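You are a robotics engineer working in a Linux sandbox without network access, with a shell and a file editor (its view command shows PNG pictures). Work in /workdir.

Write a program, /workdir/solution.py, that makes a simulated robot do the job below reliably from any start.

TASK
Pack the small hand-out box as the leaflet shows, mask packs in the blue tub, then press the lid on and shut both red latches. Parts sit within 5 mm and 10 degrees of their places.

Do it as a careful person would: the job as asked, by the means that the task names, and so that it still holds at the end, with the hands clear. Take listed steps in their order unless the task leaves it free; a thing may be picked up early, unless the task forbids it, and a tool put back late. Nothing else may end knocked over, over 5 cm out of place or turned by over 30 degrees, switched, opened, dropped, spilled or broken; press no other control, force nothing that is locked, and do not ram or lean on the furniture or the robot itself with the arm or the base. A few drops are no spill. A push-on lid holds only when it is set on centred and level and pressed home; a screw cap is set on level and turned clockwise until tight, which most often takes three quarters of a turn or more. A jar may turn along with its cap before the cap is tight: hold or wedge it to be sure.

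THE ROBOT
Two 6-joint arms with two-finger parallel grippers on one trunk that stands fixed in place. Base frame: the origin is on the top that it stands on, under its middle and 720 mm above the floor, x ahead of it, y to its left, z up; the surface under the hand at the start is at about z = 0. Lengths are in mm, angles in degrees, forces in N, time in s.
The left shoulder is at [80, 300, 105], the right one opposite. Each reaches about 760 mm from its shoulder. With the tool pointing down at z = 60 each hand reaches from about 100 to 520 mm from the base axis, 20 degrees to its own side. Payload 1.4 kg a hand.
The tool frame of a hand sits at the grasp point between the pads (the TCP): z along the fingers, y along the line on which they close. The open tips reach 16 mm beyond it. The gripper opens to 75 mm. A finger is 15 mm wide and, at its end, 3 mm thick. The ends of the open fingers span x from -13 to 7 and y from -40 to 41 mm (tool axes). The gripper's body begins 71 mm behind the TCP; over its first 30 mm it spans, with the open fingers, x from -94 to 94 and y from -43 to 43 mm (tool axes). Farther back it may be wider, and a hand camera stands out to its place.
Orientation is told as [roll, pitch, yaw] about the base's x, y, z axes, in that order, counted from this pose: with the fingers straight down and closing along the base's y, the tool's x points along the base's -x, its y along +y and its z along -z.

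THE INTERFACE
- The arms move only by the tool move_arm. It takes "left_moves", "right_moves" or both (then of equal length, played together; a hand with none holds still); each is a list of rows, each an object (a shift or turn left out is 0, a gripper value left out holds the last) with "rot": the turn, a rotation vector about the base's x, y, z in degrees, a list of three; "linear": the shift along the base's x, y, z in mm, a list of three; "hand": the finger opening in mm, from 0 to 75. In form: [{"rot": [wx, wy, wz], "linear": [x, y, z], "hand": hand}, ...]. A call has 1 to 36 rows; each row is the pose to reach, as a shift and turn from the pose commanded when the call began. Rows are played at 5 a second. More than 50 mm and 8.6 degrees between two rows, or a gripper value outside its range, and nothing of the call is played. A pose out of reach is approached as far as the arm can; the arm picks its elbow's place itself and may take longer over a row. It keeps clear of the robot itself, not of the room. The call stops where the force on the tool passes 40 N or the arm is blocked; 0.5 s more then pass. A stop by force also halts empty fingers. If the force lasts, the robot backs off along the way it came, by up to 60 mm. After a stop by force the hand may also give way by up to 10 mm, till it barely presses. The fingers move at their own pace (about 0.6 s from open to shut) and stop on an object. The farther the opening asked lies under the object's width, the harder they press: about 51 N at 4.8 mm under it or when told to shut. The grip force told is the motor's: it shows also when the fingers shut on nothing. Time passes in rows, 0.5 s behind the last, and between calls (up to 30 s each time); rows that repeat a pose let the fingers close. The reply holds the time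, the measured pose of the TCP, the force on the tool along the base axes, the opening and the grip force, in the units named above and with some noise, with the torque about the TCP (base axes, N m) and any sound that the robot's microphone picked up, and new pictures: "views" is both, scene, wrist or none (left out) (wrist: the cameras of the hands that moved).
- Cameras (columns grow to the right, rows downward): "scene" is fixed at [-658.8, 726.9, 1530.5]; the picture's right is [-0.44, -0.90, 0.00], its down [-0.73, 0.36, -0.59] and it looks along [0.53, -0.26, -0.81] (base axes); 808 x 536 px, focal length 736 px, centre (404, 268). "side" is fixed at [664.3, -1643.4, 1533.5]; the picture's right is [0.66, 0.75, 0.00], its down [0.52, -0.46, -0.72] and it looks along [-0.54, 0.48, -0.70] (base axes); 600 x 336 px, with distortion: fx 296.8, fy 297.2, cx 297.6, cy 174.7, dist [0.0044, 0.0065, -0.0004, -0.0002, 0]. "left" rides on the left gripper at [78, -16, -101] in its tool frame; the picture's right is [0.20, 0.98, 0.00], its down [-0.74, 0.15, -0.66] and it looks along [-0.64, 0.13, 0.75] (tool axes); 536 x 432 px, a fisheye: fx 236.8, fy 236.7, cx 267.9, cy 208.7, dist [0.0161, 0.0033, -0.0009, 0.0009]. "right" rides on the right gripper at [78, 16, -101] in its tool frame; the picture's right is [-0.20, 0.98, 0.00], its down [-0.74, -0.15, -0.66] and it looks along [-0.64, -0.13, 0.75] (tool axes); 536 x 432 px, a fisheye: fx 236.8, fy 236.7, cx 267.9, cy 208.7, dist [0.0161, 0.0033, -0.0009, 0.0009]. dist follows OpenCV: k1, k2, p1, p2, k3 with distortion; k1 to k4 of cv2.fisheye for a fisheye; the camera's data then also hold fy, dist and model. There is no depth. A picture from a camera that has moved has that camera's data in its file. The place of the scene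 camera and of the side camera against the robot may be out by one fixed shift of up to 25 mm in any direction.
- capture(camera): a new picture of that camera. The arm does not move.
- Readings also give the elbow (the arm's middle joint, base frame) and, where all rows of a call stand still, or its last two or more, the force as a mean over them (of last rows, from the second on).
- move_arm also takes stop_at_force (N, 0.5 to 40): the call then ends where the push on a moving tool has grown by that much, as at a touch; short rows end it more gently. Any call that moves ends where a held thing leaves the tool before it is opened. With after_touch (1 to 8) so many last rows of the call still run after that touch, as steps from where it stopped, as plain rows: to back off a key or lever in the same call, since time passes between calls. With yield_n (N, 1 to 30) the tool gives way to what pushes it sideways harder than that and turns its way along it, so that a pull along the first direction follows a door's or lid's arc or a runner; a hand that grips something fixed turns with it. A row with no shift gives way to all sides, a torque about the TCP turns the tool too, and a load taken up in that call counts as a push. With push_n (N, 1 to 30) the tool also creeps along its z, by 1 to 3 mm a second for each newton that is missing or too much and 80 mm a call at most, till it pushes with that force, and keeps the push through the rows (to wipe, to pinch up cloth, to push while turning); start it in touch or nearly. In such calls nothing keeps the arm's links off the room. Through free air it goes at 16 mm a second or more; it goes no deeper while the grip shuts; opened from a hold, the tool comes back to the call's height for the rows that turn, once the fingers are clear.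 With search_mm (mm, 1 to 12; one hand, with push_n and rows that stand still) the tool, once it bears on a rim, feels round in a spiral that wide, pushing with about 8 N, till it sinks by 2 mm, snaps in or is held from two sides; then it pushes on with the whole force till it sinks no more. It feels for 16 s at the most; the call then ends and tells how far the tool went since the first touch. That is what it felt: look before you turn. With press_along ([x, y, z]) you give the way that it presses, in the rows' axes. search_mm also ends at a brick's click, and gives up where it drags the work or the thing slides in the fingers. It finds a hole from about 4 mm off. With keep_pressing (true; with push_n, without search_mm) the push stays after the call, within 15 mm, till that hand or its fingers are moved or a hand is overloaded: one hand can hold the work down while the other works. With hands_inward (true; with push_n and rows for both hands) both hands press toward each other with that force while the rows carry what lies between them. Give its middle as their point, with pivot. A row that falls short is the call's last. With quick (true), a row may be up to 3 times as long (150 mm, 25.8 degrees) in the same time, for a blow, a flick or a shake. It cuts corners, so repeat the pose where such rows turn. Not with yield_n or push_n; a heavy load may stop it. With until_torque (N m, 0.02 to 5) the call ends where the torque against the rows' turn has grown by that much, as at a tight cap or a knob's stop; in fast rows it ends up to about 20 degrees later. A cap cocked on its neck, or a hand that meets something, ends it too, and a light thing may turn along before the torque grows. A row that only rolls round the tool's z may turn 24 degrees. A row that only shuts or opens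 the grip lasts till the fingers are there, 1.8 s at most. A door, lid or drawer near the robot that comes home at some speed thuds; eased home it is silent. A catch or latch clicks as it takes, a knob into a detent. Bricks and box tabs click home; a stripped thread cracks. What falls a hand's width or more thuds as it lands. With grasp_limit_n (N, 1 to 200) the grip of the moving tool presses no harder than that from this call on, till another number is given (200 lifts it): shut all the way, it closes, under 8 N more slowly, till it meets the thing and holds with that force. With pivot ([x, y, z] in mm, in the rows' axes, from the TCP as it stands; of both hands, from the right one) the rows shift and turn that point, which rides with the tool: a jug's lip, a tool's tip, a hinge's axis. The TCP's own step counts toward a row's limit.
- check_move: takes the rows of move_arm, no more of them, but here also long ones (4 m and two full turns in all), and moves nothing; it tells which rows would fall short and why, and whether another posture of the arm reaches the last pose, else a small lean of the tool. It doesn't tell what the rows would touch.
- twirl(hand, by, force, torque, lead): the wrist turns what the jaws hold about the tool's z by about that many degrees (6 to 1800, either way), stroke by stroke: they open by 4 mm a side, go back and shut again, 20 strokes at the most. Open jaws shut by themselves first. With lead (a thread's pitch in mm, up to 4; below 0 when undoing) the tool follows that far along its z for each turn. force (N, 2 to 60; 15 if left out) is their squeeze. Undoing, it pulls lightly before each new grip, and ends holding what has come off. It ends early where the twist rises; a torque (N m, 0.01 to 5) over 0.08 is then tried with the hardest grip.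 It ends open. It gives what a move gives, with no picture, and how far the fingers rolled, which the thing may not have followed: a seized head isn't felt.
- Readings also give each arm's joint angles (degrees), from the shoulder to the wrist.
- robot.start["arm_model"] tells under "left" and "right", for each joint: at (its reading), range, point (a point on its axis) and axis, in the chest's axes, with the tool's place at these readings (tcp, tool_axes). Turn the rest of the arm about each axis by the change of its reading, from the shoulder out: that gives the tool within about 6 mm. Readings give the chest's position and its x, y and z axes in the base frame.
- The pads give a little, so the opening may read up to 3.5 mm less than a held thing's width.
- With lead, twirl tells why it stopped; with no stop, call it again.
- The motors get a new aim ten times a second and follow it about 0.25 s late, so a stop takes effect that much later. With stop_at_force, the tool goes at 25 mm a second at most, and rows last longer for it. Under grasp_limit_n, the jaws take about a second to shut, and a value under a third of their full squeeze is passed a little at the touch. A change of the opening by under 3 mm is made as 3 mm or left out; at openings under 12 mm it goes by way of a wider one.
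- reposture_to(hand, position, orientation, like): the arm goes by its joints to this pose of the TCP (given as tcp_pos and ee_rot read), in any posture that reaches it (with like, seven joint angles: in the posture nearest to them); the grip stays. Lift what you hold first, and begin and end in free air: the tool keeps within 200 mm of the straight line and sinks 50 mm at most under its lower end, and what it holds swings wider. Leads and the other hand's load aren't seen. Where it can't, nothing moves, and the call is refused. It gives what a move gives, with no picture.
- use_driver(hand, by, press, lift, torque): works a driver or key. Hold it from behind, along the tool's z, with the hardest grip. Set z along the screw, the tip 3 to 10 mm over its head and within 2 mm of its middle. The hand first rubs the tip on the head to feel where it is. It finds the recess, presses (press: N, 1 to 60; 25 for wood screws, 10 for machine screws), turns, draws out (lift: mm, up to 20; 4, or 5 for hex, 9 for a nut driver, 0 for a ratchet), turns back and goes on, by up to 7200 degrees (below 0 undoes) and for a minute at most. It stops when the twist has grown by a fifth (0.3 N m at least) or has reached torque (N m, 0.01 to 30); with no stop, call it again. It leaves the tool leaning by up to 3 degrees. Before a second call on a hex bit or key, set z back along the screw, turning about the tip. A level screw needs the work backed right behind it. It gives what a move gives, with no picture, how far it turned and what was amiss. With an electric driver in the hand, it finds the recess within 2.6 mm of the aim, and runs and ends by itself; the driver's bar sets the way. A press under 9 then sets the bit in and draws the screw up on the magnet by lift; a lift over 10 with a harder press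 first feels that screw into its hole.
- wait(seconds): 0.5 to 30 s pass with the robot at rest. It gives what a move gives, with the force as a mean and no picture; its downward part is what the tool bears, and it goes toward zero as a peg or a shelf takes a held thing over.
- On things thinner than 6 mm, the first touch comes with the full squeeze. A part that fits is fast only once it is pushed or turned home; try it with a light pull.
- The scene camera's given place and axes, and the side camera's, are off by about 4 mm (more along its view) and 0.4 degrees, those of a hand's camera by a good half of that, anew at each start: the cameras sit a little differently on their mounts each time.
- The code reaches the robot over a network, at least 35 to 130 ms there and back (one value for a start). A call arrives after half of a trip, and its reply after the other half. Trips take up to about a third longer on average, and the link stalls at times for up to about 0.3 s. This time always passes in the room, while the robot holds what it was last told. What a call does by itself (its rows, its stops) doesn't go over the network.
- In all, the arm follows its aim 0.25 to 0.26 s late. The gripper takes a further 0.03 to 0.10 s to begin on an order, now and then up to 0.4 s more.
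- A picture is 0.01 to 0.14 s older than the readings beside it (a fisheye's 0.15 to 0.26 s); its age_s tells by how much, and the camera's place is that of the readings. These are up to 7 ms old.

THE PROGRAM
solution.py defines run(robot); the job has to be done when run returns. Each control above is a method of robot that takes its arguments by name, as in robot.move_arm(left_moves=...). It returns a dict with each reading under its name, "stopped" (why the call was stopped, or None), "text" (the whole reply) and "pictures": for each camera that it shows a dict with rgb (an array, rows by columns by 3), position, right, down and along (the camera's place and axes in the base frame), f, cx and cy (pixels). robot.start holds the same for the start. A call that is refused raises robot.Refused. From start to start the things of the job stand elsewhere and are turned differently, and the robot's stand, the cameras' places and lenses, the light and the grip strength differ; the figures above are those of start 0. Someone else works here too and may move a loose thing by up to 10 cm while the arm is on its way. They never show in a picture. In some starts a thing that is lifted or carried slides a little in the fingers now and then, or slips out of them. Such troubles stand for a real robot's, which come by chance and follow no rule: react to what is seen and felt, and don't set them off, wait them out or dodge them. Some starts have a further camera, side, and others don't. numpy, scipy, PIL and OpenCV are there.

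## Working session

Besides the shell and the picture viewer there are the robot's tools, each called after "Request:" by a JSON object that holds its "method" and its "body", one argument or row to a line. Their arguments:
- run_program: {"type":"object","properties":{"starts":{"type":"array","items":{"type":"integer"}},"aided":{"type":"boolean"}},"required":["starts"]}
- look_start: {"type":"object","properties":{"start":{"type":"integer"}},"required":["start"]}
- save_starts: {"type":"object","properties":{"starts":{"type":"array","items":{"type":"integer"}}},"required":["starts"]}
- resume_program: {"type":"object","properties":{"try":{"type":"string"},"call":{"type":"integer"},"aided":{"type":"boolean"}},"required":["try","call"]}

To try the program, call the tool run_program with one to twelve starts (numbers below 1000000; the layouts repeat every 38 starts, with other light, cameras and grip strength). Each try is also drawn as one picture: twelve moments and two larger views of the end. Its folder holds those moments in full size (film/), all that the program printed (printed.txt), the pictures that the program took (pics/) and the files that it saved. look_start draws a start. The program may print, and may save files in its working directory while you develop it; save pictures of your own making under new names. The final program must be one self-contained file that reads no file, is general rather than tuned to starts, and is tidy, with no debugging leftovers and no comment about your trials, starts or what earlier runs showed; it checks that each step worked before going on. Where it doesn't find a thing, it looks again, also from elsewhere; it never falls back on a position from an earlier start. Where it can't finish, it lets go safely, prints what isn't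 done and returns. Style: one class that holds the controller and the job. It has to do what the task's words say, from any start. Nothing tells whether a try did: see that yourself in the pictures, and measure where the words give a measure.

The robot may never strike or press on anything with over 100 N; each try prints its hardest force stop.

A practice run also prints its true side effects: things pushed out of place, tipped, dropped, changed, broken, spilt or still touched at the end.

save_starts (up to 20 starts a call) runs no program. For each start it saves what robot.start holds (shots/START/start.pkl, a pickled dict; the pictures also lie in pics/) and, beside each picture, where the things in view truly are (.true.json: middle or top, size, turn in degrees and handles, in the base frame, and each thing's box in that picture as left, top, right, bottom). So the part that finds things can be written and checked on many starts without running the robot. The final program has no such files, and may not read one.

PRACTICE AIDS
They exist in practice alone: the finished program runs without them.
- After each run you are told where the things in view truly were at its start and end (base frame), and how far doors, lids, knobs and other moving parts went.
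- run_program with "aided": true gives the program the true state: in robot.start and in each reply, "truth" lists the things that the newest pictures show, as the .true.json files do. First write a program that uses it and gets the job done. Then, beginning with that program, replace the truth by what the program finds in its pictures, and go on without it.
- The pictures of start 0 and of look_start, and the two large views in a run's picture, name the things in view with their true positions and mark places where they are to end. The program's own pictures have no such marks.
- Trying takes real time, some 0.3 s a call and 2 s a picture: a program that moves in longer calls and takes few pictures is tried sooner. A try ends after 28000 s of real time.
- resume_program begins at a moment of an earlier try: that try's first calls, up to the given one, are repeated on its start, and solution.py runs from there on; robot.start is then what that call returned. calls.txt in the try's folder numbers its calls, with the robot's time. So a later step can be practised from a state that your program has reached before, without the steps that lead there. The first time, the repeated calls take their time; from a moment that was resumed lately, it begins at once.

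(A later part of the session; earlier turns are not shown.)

```bash
cd /workdir/dev; cat plan.py
```

```text
from find import *

# ---------------------------------------------------------------- planning

# How far each kind goes straight down into its place.
ENTRY = {'tub': 50.0, 'mask': 46.0, 'wipes': 30.0, 'bottle': 30.0, 'lid': 14.0}
# The gap at each pad on the way to a thing and after letting it go.
OPEN, RELEASE = 7.0, 3.0
TIP = 16.5
# How far hand and load keep above all else on their way over the table.
HEADROOM = 16.0
# How far the hand may lean across its closing line when it takes a thing; the thing then tips to meet the pads.
LEANS = {'tub': (0, 12, 22, 32, 42), 'mask': (0, -12, 12, -22, 22, -32, 32), 'bottle': (0,), 'lid': (0, -10, 10)}
LEANS['wipes'] = LEANS['mask']
DRAG_LEANS = (0, -12, 12, -24, 24, -34, 34, -44, 44)
# The camera mast and the arms' feet.
FIXTURES = [slab(-51, 51, -51, 51, 0, 57), slab(-35, 35, -35, 35, 0, 96), slab(-90, 19, -19, 19, 0, 700)] + [
    b + (60, y, 0) for y in (-300, 300) for b in (slab(-40, 40, -105, 105, 0, 22), slab(-62, 62, -62, 62, 0, 160))]

# The room that the turning shoulders take, and the layer over the table in which things stand.
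SHOULDERS = [slab(-75, 75, -75, 75, 0, 220) + (60, y, 0) for y in (-300, 300)], np.eye(4)
LAYER = [slab(-900, 1100, -1200, 1200, 0, 85)], np.eye(4)


class Grip:
    """A way to take a thing: the tool's pose G in the thing's frame, and the thickness between the pads. The hand comes
    from the thing's top, turned by R and then tilted about its closing line. The fingertips pass the point at by depth.
    A bar, which has no wall below it, is taken less deep when the hand leans."""

    def __init__(self, at, R, tilt, thickness, cost, depth, flip=0, bar=False):
        self.at, self.across, self.up, self.by_top = np.array(at, float), R[:, 1], R[:, 2], R[2, 2] > 0.9
        self.G = pose(at, R @ rz(flip) @ ry(tilt) @ DOWN) @ pose((0, 0, depth - TIP))
        self.tilt, self.thickness, self.cost, self.depth, self.bar = tilt, thickness, cost + (tilt / 30) ** 2, depth, bar

    def leaned(self, lean):
        leaning = rotv(lean * np.cross(self.up, self.across))
        return pose(self.at, leaning) @ pose(-self.at) @ self.G @ pose((0, 0, -self.bar * min(abs(lean) / 4, 5)))

    def opening(self, lean, room=OPEN):
        if self.bar:
            return self.thickness + 2 * room
        return min((self.thickness + 2 * room + 2 * self.depth * abs(np.sin(np.radians(lean)))) / np.cos(np.radians(lean)), 75)


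TILTS = np.arange(-42, 43, 7)
PACKS = {'mask': 18, 'wipes': 21}
GRIPS = {
    'bottle': [Grip((0, 0, 58), rz(0), t, 17.5, 0, 9.5) for t in TILTS],
    'lid': [Grip((x, 0, 31), rz(0), t, 18, abs(x) / 15, 13.5, bar=True) for t in TILTS for x in (0, -15, 15, -30, 30)],
    'tub': [Grip((54, y, 37), rz(-90), t, 3, abs(y) / 40, 10.5, f) for t in TILTS[1:-1] for f in (0, 180) for y in np.arange(-72, 73, 18)]
           + [Grip((x, 93, 37), rz(0), t, 3, 1 + abs(x) / 40, 10.5, f) for t in TILTS[1:-1] for f in (0, 180) for x in (0, -25, 25)],
    **{kind: [Grip((x, 0, 47), rz(0), t, thickness, (x / 25) ** 2, 11.5) for t in TILTS for x in (0, -17, 17, -32, 32)]
       for kind, thickness in PACKS.items()},
}
# Ways to pick up what has fallen over, in sets of one thickness: a pack from its face, or from its bottom or end.
HOLDS = {
    'bottle': [[Grip((0, 0, 19), ry(90), t, 26, 0, 6, f) for t in TILTS[::2] for f in (0, 180)]],
    **{kind: [[Grip((x, 0, 28), rx(-90), t, 56, 1 - abs(x) / 30, 4.5, f) for t in TILTS[::2] for f in (0, 180) for x in (-28, -12, 12, 28)],
              [Grip(at, R, t, thickness, 0, 11.5, f) for t in TILTS[::2] for f in (0, 180)
               for at, R in (((-15, 0, 9), rx(180)), ((15, 0, 9), rx(180)), ((37, 0, 22), ry(90)))]] for kind, thickness in PACKS.items()},
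}


def turns(kind):
    """The turns that leave a thing looking the same."""
    return np.array([flat(0, 0, a) for a in range(0, 360, 15 if kind == 'bottle' else 180)])


def slanted(place, end, angle, shift):
    """A pack's pose near its place, with one end (1 or -1) dipped by an angle and that end's lower corner shifted outward."""
    return place @ pose((end * (50 + shift), 0, 0), ry(end * angle)) @ pose((-end * 50, 0, 0))


def hand_points(width):
    """Points on the hand, each with the room that it wants."""
    along, back, thick = np.array(FINGER).T
    points = []
    for z in (16.5, 10, 4, -2, -9, -16, -23, -30, -38, -46, -54, -70):
        b, t = np.interp(-z, -along, back), np.interp(-z, -along, thick)
        points += [(x, s * (width / 2 + y), z, max(0, -z / 14 - 1)) for x in np.linspace(7, b, 2 + int((7 - b) / 14))
                   for s in (1, -1) for y in ((0, t) if x in (7, b) else (t,))]
    points += [(x, y, -78, 8) for x in (-90, -65, -40, -15, 5) for y in (-40, 0, 40)]
    points += [(80, y, -103, 22) for y in (-14, 14)] + [(35, 0, -108, 20)] + [(-44, 0, z, 48) for z in (-120, -165)]
    return np.array(points, float)


def thing_points(thing, T):
    """Points round the bottom and the top of a thing at T."""
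    low, high = thing.bounds
    V = corners(np.array([low, high if thing.kind != 'lid' else high * (1, 1, 0.3)]))
    parts = [spread(V, np.array([0, 2, 6, 4, 0]) + k, 14.0) for k in (0, 1)]
    P = np.vstack([V] + [V[a] + (V[b] - V[a]) * f for a, b, f in parts])
    return np.c_[apply(T, P), np.zeros(len(P))]


class Room:
    """Solids on the table as upright prisms. One that is as long as it is wide counts as round."""

    def __init__(self, placed):
        self.prisms = []
        for solids, T in [(FIXTURES, np.eye(4))] + placed:
            axis = T[:3, np.argmin(np.abs(T[2, :2]) + (0, 0.2))]
            R = rz(np.degrees(np.arctan2(axis[1], axis[0])))
            for solid in solids:
                P = apply(T, corners(solid)) @ R
                half = np.ptp(P, axis=0)[:2] / 2
                radius = half.min() if np.ptp(half) < 1 else 0
                self.prisms.append((R[:2, :2], (P.max(0) + P.min(0))[:2] / 2, half - radius, radius, P[:, 2].max()))

    def clearance(self, Ts, points, enough=12.0):
        """For each pose, the least room that the points riding on it have."""
        P = carried(Ts, points)
        low = P[..., 2] - points[:, 3]
        lowest, span = low.min(1), (norm(points[:, :3]) + points[:, 3]).max() + enough
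        out = np.minimum(lowest + 1, enough)
        for R, middle, half, radius, top in self.prisms:
            near = np.flatnonzero((lowest < top + enough) & (np.max(np.abs(Ts[:, :2, 3] @ R - middle) - half, 1) < span + radius))
            i, j = np.nonzero(low[near] < top + enough)
            if len(i):
                x, y = (np.abs(P[near[i], j, :2] @ R - middle) - half).T
                aside = np.where((x > 0) & (y > 0), np.hypot(x, y), np.maximum(x, y)) - radius - points[j, 3]
                np.minimum.at(out, near[i], np.maximum(aside, low[near[i], j] - top))
        return out


def leaflet_depth(Ts, points):
    """How deep the points come into the region where the leaflet stands."""
    P = carried(Ts, points)
    return np.max(np.minimum(P[..., 0] + points[:, 3] - 550 - 0.4 * P[..., 2], 200 - P[..., 1]), 1).clip(0)


def finger_edges(R):
    """The four long edges of the closed fingers, held as R, from their tips up."""
    return np.array([[(x, s * thick, z) for z, back, thick in FINGER for x in [(7.5, back)[k]]] for k in (0, 1) for s in (1, -1)]) @ R.T


def overhang(R):
    """How far from upright the inner side of such fingers is near the tips. The more, the better it lifts a latch."""
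    edges = finger_edges(R)
    low, high = [min(np.interp(edges[:, 0, 2].max() + z, edge[:, 2], edge[:, 0]) for edge in edges) for z in (3, 11)]
    return np.degrees(np.arctan2(high - low, 8))


def behind_latch(R, angle):
    """Where such fingers bear on a latch from outside when it stands at an angle; told from its hinge."""
    edges = finger_edges(R)
    points = np.vstack([corners(part) for part in LATCH]) @ ry(angle)
    past = np.interp(angle, (-12, 90), (9, 4))
    inner = edges[np.argsort([np.interp(edges[:, 0, 2].max() + past, edge[:, 2], edge[:, 0]) for edge in edges])[:2]]
    height = points[-2, 2] - past - inner[:, 0, 2].mean()
    out = max(np.max(points[:, 0] - np.interp(points[:, 2] - height, edge[:, 2], edge[:, 0], left=99)) for edge in edges)
    return pose((out, -np.interp(points[-2, 2] - height, inner[0, :, 2], inner[:, :, 1].mean(0)), height), R)


def before_latch(R, rise):
    """Where such fingers pass by an open latch on their way down to it."""
    return pose((9 + min(rise, 20) * np.tan(np.radians(overhang(R))), 0, rise)) @ behind_latch(R, -12)


def on_latch(R, angle):
    """Where closed fingers, held as R, stand on a latch's lip; told from its hinge."""
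    tip = corners(slab(-10, 7.5, -2.8, 2.8, TIP, TIP)) @ R.T
    lowest = np.average(tip, 0, np.exp(-tip[:, 2]))
    return pose(ry(-angle) @ (27.7, 0, 11.5) - lowest, R)


def attitudes(tilts, spins):
    """Ways to hold the hand at a latch: tilted to point inward, leaning along the hinge, and spun."""
    return [(tilt, lean, ry(tilt) @ rx(lean) @ rz(spin) @ DOWN) for tilt in tilts for lean in range(-45, 46, 15) for spin in spins]


# The ways to swing a latch up and to press it home: how awkward each is, and poses that the tool comes to.
SWINGS = [(((overhang(R) - 40) / 8) ** 2 + (lean / 40) ** 2, [before_latch(R, 0), before_latch(R, 25), behind_latch(R, 35), behind_latch(R, 85)])
          for _, lean, R in attitudes(range(18, 55, 6), range(-90, 91, 30)) if 10 < overhang(R) < 46]
PRESSES = [(((tilt - 10) / 12) ** 2 + (lean / 16) ** 2, [on_latch(R, 82)]) for tilt, lean, R in attitudes(range(-16, 25, 8), (0, 90, -90, 180))]


class Carry:
    """One trip of a thing: who takes it and how, and where it goes. Both turns are of its like turns."""

    def __init__(self, cost=np.inf, hand=None, thing=None, grip=None, lean=0, turn=None, place=None, end_turn=None, drag=False):
        self.cost, self.hand, self.thing, self.grip, self.lean = cost, hand, thing, grip, lean
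        self.turn, self.place, self.end_turn, self.drag = turn, place, end_turn, drag


def cheapest(carries):
    return min(carries, key=lambda carry: carry.cost, default=Carry())


class Planner(Finder):
    """A scene that can also work out how to carry its things."""

    def standing(self, *without):
        """What is in the hand's way. A pack in its slot gives way a little."""
        return [([b * (1, 0.75 if t.packed and t.kind in ('mask', 'wipes') else 1, 1) for b in t.solids + t.clear_solids], t.T)
                for t in self.things if not t.holder and t not in without]

    def readings(self, hand, Ts):
        return ik(hand, inv(self.foot(hand)) @ Ts) - self.errors[hand][:6]

    def eased(self, hand, T):
        """T, with the tool pitched outward as far as the wrist needs it."""
        axis = unit(np.cross(T[:3, 3] - shoulder(hand), UP))
        tries = np.tile(T, (45, 1, 1))
        tries[:, :3, :3] = Rotation.from_rotvec(np.outer(np.arange(45), axis), degrees=True).as_matrix() @ T[:3, :3]
        q = self.readings(hand, tries)
        return tries[np.argmax(np.minimum(np.minimum(HIGH[3] - q[:, 3], q[:, 2] - LOW[2]), 3))]

    def aloft(self, hand, T, points):
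        """T, raised until the points on the hand are clear of all that stands on the table."""
        top = max([75] + [t.top() for t in self.things if not t.holder])
        for _ in range(3):
            lowest = np.min(apply(T, points[:, :3])[:, 2] - points[:, 3])
            T = self.eased(hand, raised(T, max(top + HEADROOM - lowest, 0)))
        return T

    def climb(self, hand, T, points, least=0):
        """Poses from T straight up."""
        top = self.aloft(hand, raised(T, least), points)
        rises = np.linspace(0, top[2, 3] - T[2, 3], 2 + int((top[2, 3] - T[2, 3]) / 15))[1:-1]
        return [T] + [self.eased(hand, raised(T, rise)) for rise in rises] + [top]

    def wall_depth(self, Ts, points):
        return np.max(carried(Ts, points)[..., 1] + points[:, 3] + 12 - self.wall, 1).clip(0)

    def trespass(self, Ts, points):
        """How badly the points on a hand, or the wrist over them, come too near the leaflet or the wall."""
        return leaflet_depth(Ts, points) + 8 * self.wall_depth(Ts, np.vstack([points, (-CRANK, 0, -HAND - WRIST, 88)]))

    def faults(self, Ts, points):
        """How much too near the points on a hand come to anything at each of the poses."""
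        return self.trespass(Ts, points) + 4 * (12 - Room(self.standing() + [SHOULDERS]).clearance(Ts, points))

    def route(self, hand, start, goal, points):
        """Tool poses from start to goal: up, across and down, drawing the hand in or out where the way asks for it."""
        up, down = self.climb(hand, start, points), self.climb(hand, goal, points)[::-1]
        a, b = ik(hand, up[-1]), ik(hand, down[0])
        found = []
        for k, r in enumerate((None, 380, 300, 220)):
            bend = 0 if r is None else (ik(hand, polar(hand, 0, r, 170, -10)) - (a + b) / 2) * (0, 1, 1, 1, 1, 0)
            shares = np.linspace(0, 1, 3 + int(np.abs(b - a).max() / 6))[1:-1]
            way = np.array([self.aloft(hand, fk(hand, a + (b - a) * f + bend * np.sin(np.pi * f) ** 0.7), points) for f in shares])
            fault = self.faults(way, points).max()
            found.append((fault + 6 * k, way))
            if fault < 6:
                break
        return up + list(min(found, key=lambda f: f[0])[1]) + down

    def visit_costs(self, hand, Ts, room, width, straight):
        """What it costs to come down to each of the tool poses; infinite where the arm can't."""
        shape, Ts = Ts.shape[:-2], Ts.reshape(-1, 4, 4)
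        q = self.readings(hand, Ts)
        slack = np.minimum(margin(q), margin(self.readings(hand, raised(Ts, straight))))
        cost, points = np.full(len(Ts), np.inf), hand_points(width)
        possible = np.flatnonzero((slack > 2.5) & (np.abs(q[:, 0]) < 112))
        for k in np.array_split(possible, 1 + len(possible) // 1000) if len(possible) else []:
            clear = room.clearance(Ts[k], points)
            cost[k] = np.where(clear > 1.2, 6 / clear.clip(1) + 4 / (slack[k] - 1) + (np.maximum(55 - q[k, 2], 0) / 20) ** 2
                               + (q[k, 5] / 130) ** 4 + self.trespass(Ts[k], points) / 15, np.inf)
        return cost.reshape(shape)

    def can_visit(self, hand, load, Ts):
        """Whether the arm reaches the tool poses with the hand clear of all but its load."""
        Ts = np.array(Ts)
        clear = Room(self.standing()).clearance(Ts, hand_points(load.grip.thickness))
        return margin(self.readings(hand, Ts)).min() > 0 and clear.min() > -1

    def viewpoints(self, at):
        """A hand, and poses from which its camera sees a point from up to three sides."""
        found = []
        for hand in SIDE:
            x, y, _ = at - shoulder(hand)
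            costs, views = [], []
            for lean in (-28, 0, 28):
                choices = np.array([(pitch, turn, back) for pitch in range(15, -61, -15) for turn in range(-90, 91, 45) for back in (140, 180, 230)])
                Ts = np.array([pose(at, rz(np.degrees(np.arctan2(y, x))) @ ry(pitch) @ rx(lean) @ rz(turn) @ DOWN) @ pose((-30, 0, -back))
                               for pitch, turn, back in choices])
                cost = self.visit_costs(hand, Ts, Room([LAYER]), 0, 0) + np.sum((choices / (25, 100, 150)) ** 2, 1)
                costs.append(min(cost.min(), 20))
                views += [Ts[np.argmin(cost)]] * bool(cost.min() < 20)
            found.append((sum(costs), hand, views))
        return min(found, key=lambda f: f[0])[1:]

    def in_box(self, thing):
        box = self.kit()[0]
        return np.all(np.abs(apply(inv(box.T), thing.middle()))[:2] < box.bounds[1, :2])

    def opening(self, thing, grip, lean):
        """How wide the fingers go to take a thing; less wide in the crowded box."""
        return grip.opening(lean, RELEASE + 0.5 if self.in_box(thing) and thing.middle()[2] < 55 else OPEN)

    def options(self, hand, kind, grips, places, room, use, width, straight, lean=0):
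        """For each place and grip: the cost of the best of the like turns, and that turn."""
        S = turns(kind)
        cost = np.full((len(places), len(grips), len(S)), np.inf)
        if len(use):
            Ts = np.array(places)[:, None, None] @ S[None, None] @ np.array([grips[g].leaned(lean) for g in use])[None, :, None]
            cost[:, use] = self.visit_costs(hand, Ts, room, width, straight) + (grips is not GRIPS[kind]) * 30 * Ts[..., 2, 1] ** 2
        return cost.min(2), S[cost.argmin(2)]

    def takes(self, hand, thing, grips, leans, use=None):
        """For each of the grips: the cost of taking a thing where it is, with the best turn and lean."""
        kind, use = thing.kind, range(len(grips)) if use is None else use
        room = Room(self.standing(thing) + [(thing.solids if kind == 'tub' else thing.clear_solids, thing.T)])
        found = [self.options(hand, kind, grips, [thing.T], room, use, self.opening(thing, grips[0], lean), 25, lean) for lean in leans]
        cost = np.array([c[0] + (lean / 14) ** 2 for (c, _), lean in zip(found, leans)])
        best, tries = cost.argmin(0), thing.tries[hand]
        wary = tries * (1.5 + 2 * np.random.default_rng(tries).random(len(best)))
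        return cost.min(0) + wary + [g.cost for g in grips], [found[i][1][0, g] for g, i in enumerate(best)], np.array(leans)[best]

    def puts(self, hand, thing, places, use=None, straight=None):
        grips = GRIPS[thing.kind]
        return self.options(hand, thing.kind, grips, places, Room(self.standing(thing)), range(len(grips)) if use is None else use,
                            grips[0].thickness + 2 * RELEASE, ENTRY[thing.kind] if straight is None else straight)

    def pick_up(self, thing):
        """The cheapest way to get a thing into a hand, wherever it is to go then."""
        sets, leans = (HOLDS.get(thing.kind, []), (0, -9, 9)) if thing.fallen() else ([GRIPS[thing.kind]], LEANS[thing.kind])
        found = []
        for hand in SIDE:
            for grips in sets:
                take, starts, lean = self.takes(hand, thing, grips, leans)
                found += [Carry(take[g], hand, thing, grips[g], lean[g], starts[g]) for g in np.argsort(take)[:8] if take[g] < np.inf]
        for carry in found if thing.fallen() else []:
            carry.cost += self.handover(thing, carry.hand, inv(carry.grip.G), carry.grip.thickness).cost / 2
        return cheapest(found)

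    def handover(self, thing, giver, held, thickness):
        """Where in the air the other hand can best take by its top a thing that lies as held in the giver's, and how."""
        taker, kind, room = other(giver), thing.kind, Room([LAYER])
        attitudes = Rotation.from_euler('yxz', np.mgrid[-90:91:30, -90:91:30, 0:360:20].reshape(3, -1).T, degrees=True).as_matrix()
        poses = np.array([pose((x, y, 180), R) for x in (250, 320, 390) for y in (-60, 0, 60) for R in attitudes]) @ pose(-MIDDLE[kind])

        def visits(hand, tools, width):
            Ts = tools[:, None] @ np.array([np.eye(4), pose((0, 0, -80))])
            inward = (tools[:, 1, 3] - 170 * tools[:, 1, 2] - 44 * tools[:, 1, 0]) * -SIDE[hand]
            return self.visit_costs(hand, Ts, room, width, 0).max(1) + ramp(inward, -100, 60) * 4

        cost = visits(giver, poses @ inv(held), 75) + 2 * (1 - poses[:, 2, 2])
        cost += thing.tries[taker] * 2 * np.random.default_rng(thing.tries[taker]).random(len(cost))
        poses, cost = poses[np.argsort(cost)[:1500]], np.sort(cost)[:1500]
        theirs, found = hand_points(min(thickness + 14, 75)), []
        for grip in [grip for grip in GRIPS[kind] if grip.tilt in (-14, 0, 14)]:
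            for S in turns(kind)[::3 if kind == 'bottle' else 1]:
                mine = hand_points(grip.opening(0))
                apart = np.min(norm(apply(held @ S @ grip.G, mine[:, :3])[:, None] - theirs[:, :3]) - mine[:, 3:] - theirs[:, 3])
                if apart > 10:
                    total = cost + visits(taker, poses @ S @ grip.G, 40) + grip.cost + 30 / (apart - 5)
                    found.append(Carry(total.min(), taker, None, grip, 0, S, poses[np.argmin(total)]))
        return cheapest(found)

    def direct(self, things, places):
        """The cheapest way to carry one of the things to one of the places."""
        kind, found = things[0].kind, []
        for hand in SIDE:
            put, ends = self.puts(hand, things[0], places)
            for thing in things:
                take, starts, leans = self.takes(hand, thing, GRIPS[kind], LEANS[kind], np.flatnonzero(np.isfinite(put).any(0)))
                p, g = np.unravel_index(np.argmin(put + take), put.shape)
                found.append(Carry(put[p, g] + take[g], hand, thing, GRIPS[kind][g], leans[g], starts[g], places[p], ends[p, g]))
        return cheapest(found)

    def free(self, thing, Ts):
        """Which of the poses leave room on the table all round a thing."""
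        points = thing_points(thing, np.eye(4))
        points = np.vstack([points, points * (0.5, 0.5, 1, 1)])
        others = [(t.solids + [t.bounds], raised(t.T, 150)) for t in self.things if not t.holder and t is not thing]
        return Room(others + [SHOULDERS]).clearance(raised(Ts, 20), points, 20) - self.wall_depth(Ts, points) > 14

    def spots(self, thing):
        """Poses where a thing can be stood for a new grip: on the table and, for the tub, on the empty rack."""
        yaws = {'bottle': [0], 'tub': range(0, 180, 20), 'lid': range(0, 180, 20)}.get(thing.kind, range(0, 180, 30))
        spots = np.array([flat(x, self.wall - y, a) for x in range(130, 540, 40) for y in range(200, 1300, 40) for a in yaws])
        spots = spots[leaflet_depth(spots, thing_points(thing, np.eye(4))) == 0]
        spots = spots[self.free(thing, spots)]
        box = self.all('box')[0]
        spots = spots[np.argsort(norm(spots[:, :2, 3] - box.T[:2, 3]) + 0.3 * norm(spots[:, :2, 3] - thing.T[:2, 3]))][:600]
        spots = list(spots[np.random.default_rng(0).permutation(len(spots))[:150]])
        if thing.kind == 'tub' and not any(t.packed for t in self.things):
            spots += [box.T @ flat(14, 0, a, 28.2) for a in (70, 80, 90, 100, 110)]
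        return spots

    def aside(self, hand, thing, tool):
        """A pose in which to put a carried thing down on the table near by: upright if it is held by its top."""
        held, rest = thing.T, np.eye(4)
        if not thing.grip.by_top:
            rest = laid(thing.kind, pose(R=DOWN) @ pose(-thing.middle()) @ held)
        thing.T = tool @ held
        spots = np.array([spot @ S @ rest for spot in self.spots(thing) if spot[2, 3] == 0 for S in turns(thing.kind)])
        thing.T = held
        cost = self.visit_costs(hand, spots @ inv(held), Room(self.standing()), thing.grip.opening(0), 15) + 9 * ~self.free(thing, spots)
        return spots[np.argmin(cost + norm(spots[:, :2, 3] - tool[:2, 3]) / 150)]

    def drags(self, thing):
        """Poses to which a thing can be slid toward the arms."""
        ends = []
        for d in [(x, y, 0, 0, 0, a) for x in range(-280, -20, 50) for y in range(-150, 151, 50) for a in range(-60, 61, 20)]:
            way = np.array([nudge(thing.T, np.multiply(d, f)) for f in (0.3, 0.65, 1)])
            ends.append(way)
        ends = np.array(ends)
        return list(ends[self.free(thing, ends.reshape(-1, 4, 4)).reshape(-1, 3).all(1), 2])

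    def onward(self, thing, spots, places):
        """What it would cost to carry a thing on from each of the spots."""
        kind, cost = thing.kind, 25 + norm(np.array(spots)[:, :2, 3] - places[0][:2, 3]) / 30
        for hand in SIDE:
            put = self.puts(hand, thing, places)[0].min(0) + [g.cost for g in GRIPS[kind]]
            use = [g for g in np.argsort(put)[:14] if put[g] < np.inf]
            take = self.options(hand, kind, GRIPS[kind], spots, Room(self.standing(thing)), use, GRIPS[kind][0].opening(0), 25)[0]
            cost = np.minimum(cost, (take + put).min(1))
        return cost

    def relay(self, thing, places):
        """The cheapest first trip of a way over a free spot."""
        kind, spots, found = thing.kind, self.spots(thing), []
        onward = self.onward(thing, spots, places) if spots else None
        for hand in SIDE if spots else []:
            take, starts, leans = self.takes(hand, thing, GRIPS[kind], LEANS[kind])
            put, ends = self.puts(hand, thing, spots, [g for g in np.argsort(take)[:24] if take[g] < np.inf], 15)
            total = put + take + onward[:, None]
            p, g = np.unravel_index(np.argmin(total), total.shape)
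            found.append(Carry(total[p, g], hand, thing, GRIPS[kind][g], leans[g], starts[g], spots[p], ends[p, g]))
        return cheapest(found)

    def draw_near(self, thing, places):
        """The cheapest way to draw a thing nearer over the table."""
        ends = np.array(self.drags(thing))
        if not len(ends):
            return Carry()
        return self.slide(thing, ends, self.onward(thing, ends, places) + np.array([norm(gap(T, thing.T)) for T in ends]) / 100)

    def slide(self, thing, ends, onward):
        """The cheapest way to slide a thing to one of the ends, each with its onward cost."""
        kind, found = thing.kind, []
        for hand in SIDE:
            take, starts, leans = self.takes(hand, thing, GRIPS[kind], DRAG_LEANS)
            for g in [g for g in np.argsort(take)[:6] if take[g] < np.inf]:
                tools = ends @ starts[g] @ GRIPS[kind][g].leaned(leans[g])
                total = self.visit_costs(hand, tools, Room(self.standing(thing)), 35, 20) + onward + take[g] / 2
                p = np.argmin(total)
                found.append(Carry(total[p], hand, thing, GRIPS[kind][g], leans[g], starts[g], ends[p], starts[g], drag=True))
        return cheapest(found)

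    def choose(self, things, places):
        """The next trip that brings one of the things to one of the places, or nearer to it. What has fallen over is
        only picked up, and so is a thing that stands in the way of one that can't be got at."""
        standing = sorted([t for t in things if not t.fallen()], key=lambda t: norm(t.T[:2, 3] - places[0][:2, 3]))
        best, detour = self.direct(standing, places) if standing else Carry(), Carry()
        for thing in standing if best.cost > 11 else []:
            if detour.cost > 20:
                detour = cheapest([detour, self.relay(thing, places)] + [self.draw_near(thing, places) for _ in range(thing.kind == 'lid')])
        best = detour if detour.cost + 3 < best.cost else best
        if best.cost == np.inf:
            best = cheapest([self.pick_up(thing) for thing in things if thing.fallen()])
        if best.cost == np.inf:
            near = [t for t in self.things if t not in self.kit() + things and any(
                norm(t.middle() - thing.middle()) < norm(t.bounds[1] - MIDDLE[t.kind]) + 90 for thing in things)]
            best = cheapest([self.pick_up(thing) for thing in near])
        return best

    def latching(self, hinge):
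        """What it costs to shut a latch, with the hand and its attitudes to swing the latch up and to press it home."""
        found = []
        for hand in SIDE:
            swing, press = [self.visit_costs(hand, hinge @ np.array([poses for _, poses in ways]), Room([]), 0, 12).max(1)
                            + [cost for cost, _ in ways] for ways in (SWINGS, PRESSES)]
            R, pressings = SWINGS[np.argmin(swing)][1][0][:3, :3], np.array([poses[0][:3, :3] for _, poses in PRESSES])
            press += norm(vec(R.T @ pressings)) / 150
            found.append((swing.min() + press.min(), hand, R, pressings[np.argmin(press)]))
        return min(found, key=lambda plan: plan[0])

    def slides(self, lid, moves, latches):
        """Where the closed box gets to by those of the moves that keep it as clear of the fixtures and the leaflet as it is.
        The latches reach out so far from its middle."""
        parts = [rounded(150, 107, 14, -70, 6)] + [np.c_[np.full(8, x), np.linspace(-35, 35, 8), np.full(8, -34)] for x in (-latches, latches)]
        points = np.pad(np.vstack(parts) + (0, 0, 20), ((0, 0), (0, 1)))
        ways = np.array([[nudge(lid.T, np.multiply(move, share)) for share in np.linspace(0, 1, 7)] for move in moves])
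        Ts = ways.reshape(-1, 4, 4)
        clear = (Room([]).clearance(Ts, points) - leaflet_depth(Ts, points)).reshape(len(ways), -1)
        return ways[clear.min(1) > min(clear[0, 0], 8) - 1, -1]

    def make_room(self, lid, latches):
        """The way to slide and turn the closed box, if one of the latches is hard to get at where it stands."""
        def cost(T):
            return sum(self.latching(T @ turn @ HINGE)[0] for turn in latches)

        if cost(lid.T) < 4.2 * len(latches):
            return None
        ends = self.slides(lid, [(x, y, 0, 0, 0, a) for x in (0, 25) for y in (-30, 0, 30) for a in range(-60, 61, 15)], 193)
        carry = self.slide(lid, ends, np.array([cost(T) + norm(gap(T, lid.T)) / 50 for T in ends]))
        return carry if carry.cost < cost(lid.T) else None

    def bring_home(self, lid, home):
        """The way to slide the closed box back to where it stood."""
        moves = [gap(home, lid.T) + (x, 0, 0, 0, 0, a) for x in (0, 16) for a in (-10, 0, 10)]
        ends = self.slides(lid, [np.zeros(6)] + [np.multiply(move, share) for move in moves for share in (0.5, 1)], 178)
        return self.slide(lid, ends, np.array([norm(gap(T, home)) / 4 for T in ends]))
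```

```bash
cd /workdir/dev; sed -n 1,400p job.py
```

```text
from plan import *

# ---------------------------------------------------------------- the job

ORDER = ('tub', 'mask', 'wipes', 'bottle', 'lid')
# Where each kind belongs: what takes it, and its places there.
PLACES = {'tub': ('box', [flat(-79, 0, 0, 4)]), 'mask': ('tub', [flat(0, y, 0, 3) for y in SLOTS]),
          'wipes': ('box', [flat(33.3, y, 0, 4) for y in SLOTS]), 'bottle': ('box', [flat(103.2, y, 0, 4) for y in SLOTS]),
          'lid': ('box', [flat(0, 0, 0, SEAT)])}
SQUEEZE = {'tub': 25, 'mask': 20, 'wipes': 32, 'bottle': 25, 'lid': 50}
# Where a thing that has caught on an edge is aimed in the next tries.
DODGES = [(0, 0, 0), (0, 0, 0), (2, 2, 0), (-2, -2, 0)]
# The joints' stiffness in N m per radian.
STIFFNESS = np.array([200, 300, 300, 10, 12, 7])
# Poses to look over the table from, as polar() takes them.
VIEWS = [(-15, 330, 300, -28, 100), (-55, 330, 300, -28, 100), (-50, 260, 165, 0, 0), (-45, 330, 300, -28, -100),
         (-10, 330, 300, -28, -100), (0, 230, 260, -25, 0)]
VIEWS = {'left': [(65, 300, 290, -27, 100), (25, 300, 290, -27, 100)] + VIEWS + [(35, 160, 160, -3, 40)],
         'right': [(5, 300, 290, -27, 100)] + VIEWS + [(10, 160, 160, -3, 40)]}
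VIEWS = {hand: [polar(hand, *view) for view in views] for hand, views in VIEWS.items()}
# Where an idle hand waits: drawn in, or reaching out when the other hand works near the arms' feet.
PARK = {'left': [(50, 160, 230, -27, 0), (40, 330, 230, -27, 0)], 'right': [(28, 160, 230, -27, 0), (22, 330, 230, -27, 0)]}
# So many steps may be spent on each part of the job.
PATIENCE = 16


class Setback(Exception):
    """A step can't be taken to its end. The next one starts from what is known then."""


def paced(poses, speed):
    """The way along the poses, in steps that start and end gently."""
    steps = np.array([gap(b, a) for a, b in zip(poses, poses[1:])])
    lengths = np.maximum(norm(steps[:, :3] * (1, 1, 1.7)) / 46, norm(steps[:, 3:]) / 8) / speed + 1e-6
    run, n = np.r_[0, np.cumsum(lengths)], 1
    while True:
        rates = np.minimum(np.minimum(np.arange(1, n + 1) / 3, np.arange(n, 0, -1) / 4), 1)
        if rates.sum() >= run[-1]:
            break
        n += 1
    ends = np.cumsum(rates) * run[-1] / rates.sum()
    return poses[:1] + [nudge(poses[k], steps[k] * (s - run[k]) / lengths[k]) for s, k in zip(ends, np.searchsorted(run[1:-1], ends))]


def stepped(poses):
    """The poses after the first, with more between them where a step is too long for one row."""
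    rows = []
    for a, b in zip(poses, poses[1:]):
        d = gap(b, a)
        n = int(max(norm(d[:3]) / 48, norm(d[3:]) / 8.2)) + 1
        rows += [nudge(a, d * k / n) for k in range(1, n + 1)]
    return rows


class Packer:
    """Drives the arms and does the job."""

    def __init__(self, robot):
        self.robot, self.reply = robot, robot.start
        self.scene = Planner(robot.start)
        self.slack = {hand: np.zeros(6) for hand in SIDE}
        self.parked, self.heard, self.last_seen = {}, set(), None
        self.home, self.astray, self.unlatched = None, False, list(turns('lid'))

    def note(self, *what):  #D
        self.robot.write('%d %.0f' % (self.robot.calls, self.reply['t']), *[np.round(w, 1) if isinstance(w, (np.ndarray, float)) else w for w in what])  #D

    # ------------------------------------------------------------ moving

    def read(self, hand):
        return read_pose(self.reply, hand)

    def tool(self, hand):
        """Where a tool really is."""
        return nudge(self.scene.true_pose(hand, ik(hand, self.read(hand))), self.slack[hand])

    def reading(self, hand, T):
        """What a tool's pose reads when it really is at T."""
        return fk(hand, np.clip(self.scene.joints_for(hand, nudge(T, -self.slack[hand])), LOW, HIGH))

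    def width(self, hand):
        return self.reply[hand + '_width']

    def held(self, hand):
        return next((thing for thing in self.scene.things if thing.holder == hand and thing.grip), None)

    def bulk(self, hand):
        """Points on a hand and on its load."""
        thing, points = self.held(hand), hand_points(self.width(hand))
        return np.vstack([points, thing_points(thing, thing.T) + (0, 0, 0, 20 * thing.knocked)]) if thing else points

    def force(self, hand):
        return np.array(self.reply.get(hand + '_mean force', self.reply[hand + '_ft_force']))

    def touch(self, hand):
        """The growth of force that tells a touch: the straighter the elbow, the more of the joints' friction shows as force."""
        return float(6.4 / max(np.sin(np.radians(ik(hand, self.read(hand))[2] - 14)), 0.4))

    def play(self, hand, poses, width=None, look=False, **stops):
        """Sends an arm along poses, given as it reads them; the first stands for where it is. Tells whether it got through."""
        base, poses = poses[0], stepped(poses + poses[-1:] * (3 if look else 0))
        self.parked.pop(hand, None)
        while poses:
            rows = np.array([gap(T, base) for T in poses[:36]])
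            rows = rows[np.cumsum(norm(rows[:, 3:]) > 170) == 0]
            moves = [dict(linear=row[:3].tolist(), rot=row[3:].tolist()) for row in rows]
            if width is not None:
                moves[0]['hand'] = float(np.clip(width, 0, 75))
            base, poses = poses[len(rows) - 1], poses[len(rows):]
            self.reply = self.robot.move_arm(**{hand + '_moves': moves}, views='wrist' if look and not poses else 'none', **stops)
            self.heard.update(re.findall(r'\w+', ' '.join(re.findall('heard:.*', self.reply['text']))))
            short = self.reply['stopped'] or 'out of reach' in self.reply['text']
            if short:  #D
                self.note('stop', str(self.reply['stopped'] or [r for k, r in self.reply.items() if 'reach' in k])[:85], gap(self.read(hand), base), self.reply[hand + '_ft_force'])  #D
            self.mind_load(hand)
            if short:
                return False
        return True

    def mind_load(self, hand):
        """Checks that the fingers still have their load. If not, it is to be looked for."""
        thing = self.held(hand)
        if thing and 'left the tool' in (self.reply['stopped'] or ''):
            self.reply = self.robot.wait(seconds=1)
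        if thing and self.width(hand) < 0.45 * thing.grip.thickness:
            self.note('SLIPPED', thing.kind, self.tool(hand)[:3, 3], self.heard)  #D
            self.forget(thing, self.tool(hand))
            raise Setback(f'a {thing.kind} slipped out of the fingers')

    def go(self, hand, way, speed=1.0, width=None, look=False, wind=False):
        """Takes a tool through true poses. With wind, the wrist ends turning the way that it will turn when the hand goes down,
        so that its friction doesn't hold it back then."""
        poses, ending = [self.read(hand)] + [self.reading(hand, T) for T in way], []
        if wind:
            q = ik(hand, poses.pop())
            first, *ending = [fk(hand, q + np.eye(6)[3] * share * min(4, HIGH[3] - q[3])) for share in (1, 0.6, 0.2, 0)]
            poses.append(first)
        return self.play(hand, paced(poses, speed) + ending, width, look)

    def travel(self, hand, goal, width=None, look=False, wind=False):
        """Goes over the things on the table to a pose."""
        for _ in range(3):
            way = self.scene.route(hand, self.tool(hand), self.scene.eased(hand, goal), self.bulk(hand))
            if self.go(hand, way[1:], 1.0, width, look, wind) or norm(gap(self.tool(hand), way[-1])) < 25:
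                return
            if 'other arm' not in self.reply['text']:
                self.lift(hand, 30)
            elif other(hand) in self.parked:
                self.park(other(hand), not self.parked[other(hand)])
            else:
                self.swing_out(other(hand))
        raise Setback(f'the {hand} arm is hindered')

    def swing_out(self, hand):
        """Turns a whole arm about its foot, away from the other one."""
        q = ik(hand, self.tool(hand))
        way = [fk(hand, q - np.eye(6)[0] * angle) for angle in np.linspace(0, np.clip(q[0] + 20, 5, 40), 6)[1:]]
        self.go(hand, [self.scene.aloft(hand, T, self.bulk(hand)) for T in way])

    def lift(self, hand, rise, look=False):
        """Goes straight up, at least until the hand is clear of all on the table."""
        self.go(hand, self.scene.climb(hand, self.tool(hand), self.bulk(hand), rise)[1:], look=look)

    def sink(self, hand, goal):
        """Goes down to a pose near by, for a picture from there."""
        self.glide(hand, self.scene.eased(hand, goal), 10, look=True, gently=8)

    def glide(self, hand, goal, pace=6.0, look=False, gently=None):
        """Goes straight to a pose near by. With gently, it stops at that much more than a touch."""
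        start = self.read(hand)
        d = gap(self.reading(hand, goal), start)
        n = int(max(norm(d[:3]) / pace, norm(d[3:]) / 4)) + 4
        rates = np.minimum(np.minimum(np.arange(1, n + 1), np.arange(n, 0, -1)), 4)
        shares = np.r_[0, np.cumsum(rates) / rates.sum(), 1]
        stops = {} if gently is None else dict(stop_at_force=self.touch(hand) + gently)
        return self.play(hand, [nudge(start, d * share) for share in shares], look=look, **stops)

    def line_up(self, hand, goal, height, within):
        """Creeps down from a height until the tool is right over goal(0). Joints that keep moving one way trail least."""
        for rise in height - np.arange(0, 7, 2):
            free = self.glide(hand, goal(rise), 2, gently=8)
            off = gap(self.tool(hand), goal(rise))
            self.note('   line', off)  #D
            if not free or norm(off[:2]) < within and norm(off[3:]) < within:
                break

    def wiggle(self, hand, radius):
        """Rubs round in two circles, twisting a little and bearing down lightly."""
        start = self.read(hand)
        swell = [(a, radius * min(a / 120, 1, (720 - a) / 120)) for a in range(0, 721, 40)]
        self.play(hand, [start] + [nudge(start, np.r_[r * rz(a)[:2, 0], -4, 0, 0, r * rz(1.5 * a)[1, 0] / 4]) for a, r in swell])

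    def press(self, hand, slant, rest, sound):
        """Presses down ever harder, and sideways by the share slant, until a sound is heard. rest is the force read in free air.
        The command leads by as much as the joints give, so that the fingertips stay where they are."""
        start = lead = self.read(hand)
        q = ik(hand, start)
        points, axes, tool = chain(hand, q)
        levers = np.cross(axes, apply(tool, (0, 0, TIP)) - points) / 1000
        felt = deeper = 0
        for force in (7, 11, 15, 19, 23, 27, 30, 32):
            if sound in self.heard or norm(self.force(hand)) > 33 or start[2, 3] - self.read(hand)[2, 3] > 18:
                break
            push = slant * np.clip(felt + 2, 0, force) - UP * force
            d = gap(raised(fk(hand, q + np.degrees(levers @ push / STIFFNESS)), -deeper), lead)
            if not self.play(hand, [nudge(lead, d * share) for share in (0, 0.3, 0.7, 1, 1, 1)]):
                return
            lead, felt = nudge(lead, d), (self.force(hand) - rest)[2]
            self.note('   press', force, deeper, self.force(hand) - rest, gap(self.read(hand), start))  #D
            deeper += np.clip((force - felt) / 4, -2, 2)
        self.play(hand, paced([lead, start], 0.3))

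    def fingers(self, hand, width, **limit):
        self.play(hand, [self.read(hand)] * 3, width, **limit)

    def park(self, hand, reaching=False):
        if self.parked.get(hand) != reaching:
            self.travel(hand, polar(hand, *PARK[hand][reaching]))
            self.parked[hand] = reaching

    # ------------------------------------------------------------ looking

    def shot(self, hand):
        if hand not in self.reply['pictures']:
            self.play(hand, [self.read(hand)], look=True)
        return self.scene.shot(hand, self.reply)

    def look(self, hand, *unsure):
        """Brings the estimate up to date from a hand's picture. Things that are gone from their places are forgotten."""
        shot = self.shot(hand)
        lost = self.scene.follow(shot, unsure)
        self.slack[hand] = shot.slack
        self.note('look', shot.slack, ' '.join('%s%.2f/%d' % (t.kind[:2] + '*' * bool(t.holder), *s) for t, s in shot.shares.items() if s[1] > 14 and (s[0] < 0.6 or t.holder or s[1] > 100)), 'LOST' * len(lost))  #D
        self.robot.looked(self, shot)  #D
        for thing in lost:
            if not thing.packed and thing.kind != 'box':
                self.forget(thing, thing.T)
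        if self.scene.kit()[0] in lost:
            self.astray = True
            raise Setback('the box is not where it was')
        return lost

    def forget(self, thing, T):
        self.last_seen = T[:3, 3]
        self.scene.remove(thing)

    def scan(self, hand, views):
        """Pictures from each of some poses."""
        self.park(other(hand))
        shots = []
        for view in views:
            self.travel(hand, view, 0, look=True)
            shots.append(self.shot(hand))
            if self.scene.things and not self.astray:
                self.look(hand)
        return shots

    def survey(self):
        """Finds all the things, and how the arms and cameras differ from their readings."""
        scene = self.scene
        shots = self.scan('left', VIEWS['left']) + self.scan('right', VIEWS['right'])
        box = scene.add('box', np.eye(4), (1, 1, 0.3, 0.1, 0.1, 1))
        if not scene.find_box(shots):
            scene.remove(box)
            raise Setback('the box was not found')
        scene.find_wall(shots)
        for kind in COUNTS:
            scene.find(shots, kind)
        tips = [scene.add('fingers', np.eye(4), np.full(6, 0.3)) for _ in SIDE]
        for thing, hand in zip(tips, SIDE):
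            thing.holder = hand
        scene.fit(shots, scene.things, (6, 4, 3, 3))
        for thing in tips:
            scene.remove(thing)
        self.note('survey', scene.wall, *[(t.kind, t.T[:2, 3].round().tolist(), round(heading(t.T))) for t in scene.things])  #D

    def sweep(self, spot):
        """Takes picture after picture of the table, beginning round a spot. Yields the latest few."""
        def distance(choice):
            hand, T = choice
            ray = T[:3, :3] @ (-0.35, 0, 1)
            return norm((T[:3, 3] - ray * T[2, 3] / ray[2] - spot)[:2]) + 100 * (hand in self.parked)

        shots = []
        for hand, view in sorted([(hand, view) for hand in SIDE for view in VIEWS[hand]], key=distance):
            shots += self.scan(hand, [view])
            if len(shots) > 1:
                yield shots[-4:]

    def lacking(self):
        return [kind for kind in ORDER if len(self.all(kind)) < COUNTS[kind]]

    def search(self):
        """Looks for one of the things that are missing, first near where one was last seen, and then at it from close by."""
        spot = (300, 0, 0) if self.last_seen is None else self.last_seen
        for shots in self.sweep(spot):
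            for kind in self.lacking():
                T = self.scene.spot(shots, kind)
                self.note('spot', kind, [(round(float(f[0]), 2), round(float(f[2]), 2), round(f[3])) for f in self.scene.found], 'none' if T is None else apply(T, MIDDLE[kind]))  #D
                if T is None:
                    continue
                close = self.scan(*self.scene.viewpoints(apply(T, MIDDLE[kind])))
                close += shots * (len(close) < 3)
                T = self.scene.spot(close, kind)
                self.note('spot close', kind, len(close), [(round(float(f[0]), 2), round(float(f[2]), 2), round(f[3])) for f in self.scene.found])  #D
                if T is not None:
                    self.scene.enter(close, kind, T)
                    self.robot.found(self, close)  #D
                    return
        self.last_seen = None
        raise Setback('not found: ' + ', '.join(self.lacking()))

    def find_kit(self):
        """Looks for the box, open or closed, after it has been moved."""
        scene, was = self.scene, self.scene.kit()[0]
        for shots in self.sweep(was.T[:3, 3]):
            if scene.find_box(shots) if was.kind == 'box' else scene.find_closed(shots):
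                self.astray = False
                return
        raise Setback('the box was not found')

    # ------------------------------------------------------------ carrying

    def all(self, kind):
        return self.scene.all(kind)

    def loose(self, kind):
        return [thing for thing in self.all(kind) if not thing.packed]

    def container(self, kind):
        return self.all(PLACES[kind][0])[0]

    def vacant(self, kind):
        """The places of a kind that are to be filled next: a row grows from its first thing on."""
        places = [self.container(kind).T @ T for T in PLACES[kind][1]]
        away = [min([norm(t.T[:2, 3] - T[:2, 3]) for t in self.all(kind) if t.packed], default=34) for T in places]
        free = [(a, T) for a, T in zip(away, places) if a > 17]
        return [T for a, T in free if a < min(a for a, _ in free) + 17]

    def nearest_place(self, kind, T):
        places = self.container(kind).T @ np.array([place @ S for place in PLACES[kind][1] for S in turns(kind)])
        return min(places, key=lambda place: norm(gap(T, place)))

    def misfit(self, thing, T):
        """How far a thing at T is from its nearest place: the shift of its middle, and the turn in degrees."""
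        middle, place = pose(MIDDLE[thing.kind]), self.nearest_place(thing.kind, T)
        off = gap(T @ middle, place @ middle)
        return off[:3], norm(off[3:5] if thing.kind == 'bottle' else off[3:])

    def reach(self, carry):
        """Brings the open hand round a thing: down from above, or straight on to one that the other hand holds out.
        Tells whether it got there."""
        hand, thing, grip, scene = carry.hand, carry.thing, carry.grip, self.scene
        thing.T, held_out = thing.T @ carry.turn, self.held(other(hand))
        if not held_out:
            self.park(other(hand))

        def goal(back):
            T = thing.T @ grip.leaned(carry.lean)
            return pose(back * (-T[:3, 2] if held_out else unit(UP - T[:3, 1] * T[2, 1]))) @ T

        opening = scene.opening(thing, grip, carry.lean)
        clear = thing.top() - apply(thing.T, grip.at)[2] + grip.depth + 8
        self.travel(hand, scene.aloft(hand, goal(clear), hand_points(opening)), opening, look=True, wind=True)
        scene.doubt(thing, (4, 4, 0.1, 0.1, 0.1, 3))
        if thing in self.look(hand):
            return False
        self.sink(hand, goal(clear + 6))
        scene.doubt(thing, (1, 1, 0.1, 0.1, 0.1, 0.5))
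        if thing in self.look(hand):
            return False
        self.note('   over', gap(self.tool(hand), goal(clear + 6)))  #D
        self.line_up(hand, goal, clear, 2.2)
        for _ in range(3):
            self.glide(hand, goal(0), 5, gently=2)
            off = gap(self.tool(hand), goal(0))
            self.note('   at', off)  #D
            if norm(off[:2]) < 3 and -4.5 < off[2] < 2.5:
                return True
        self.glide(hand, goal(clear), 10)
        return False

    def take(self, carry):
        """Picks a thing up. Tells whether the hand has it."""
        hand, thing, grip = carry.hand, carry.thing, carry.grip
        if not self.reach(carry):
            return False
        self.fingers(hand, 0, grasp_limit_n=SQUEEZE[thing.kind])
        self.note('grip', self.width(hand), self.reply[hand + '_gripper_force'])  #D
        if abs(self.width(hand) - grip.thickness + 1) > 5:
            self.fingers(hand, self.scene.opening(thing, grip, carry.lean))
            self.lift(hand, 35)
            self.forget(thing, thing.T)
            return False
        self.scene.grasp(thing, hand, self.tool(hand), grip)
        return True

    def check_load(self, hand, thing):
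        """Looks at a carried thing and what lies below it. Returns the things that are gone from their places."""
        was = thing.T  #D
```

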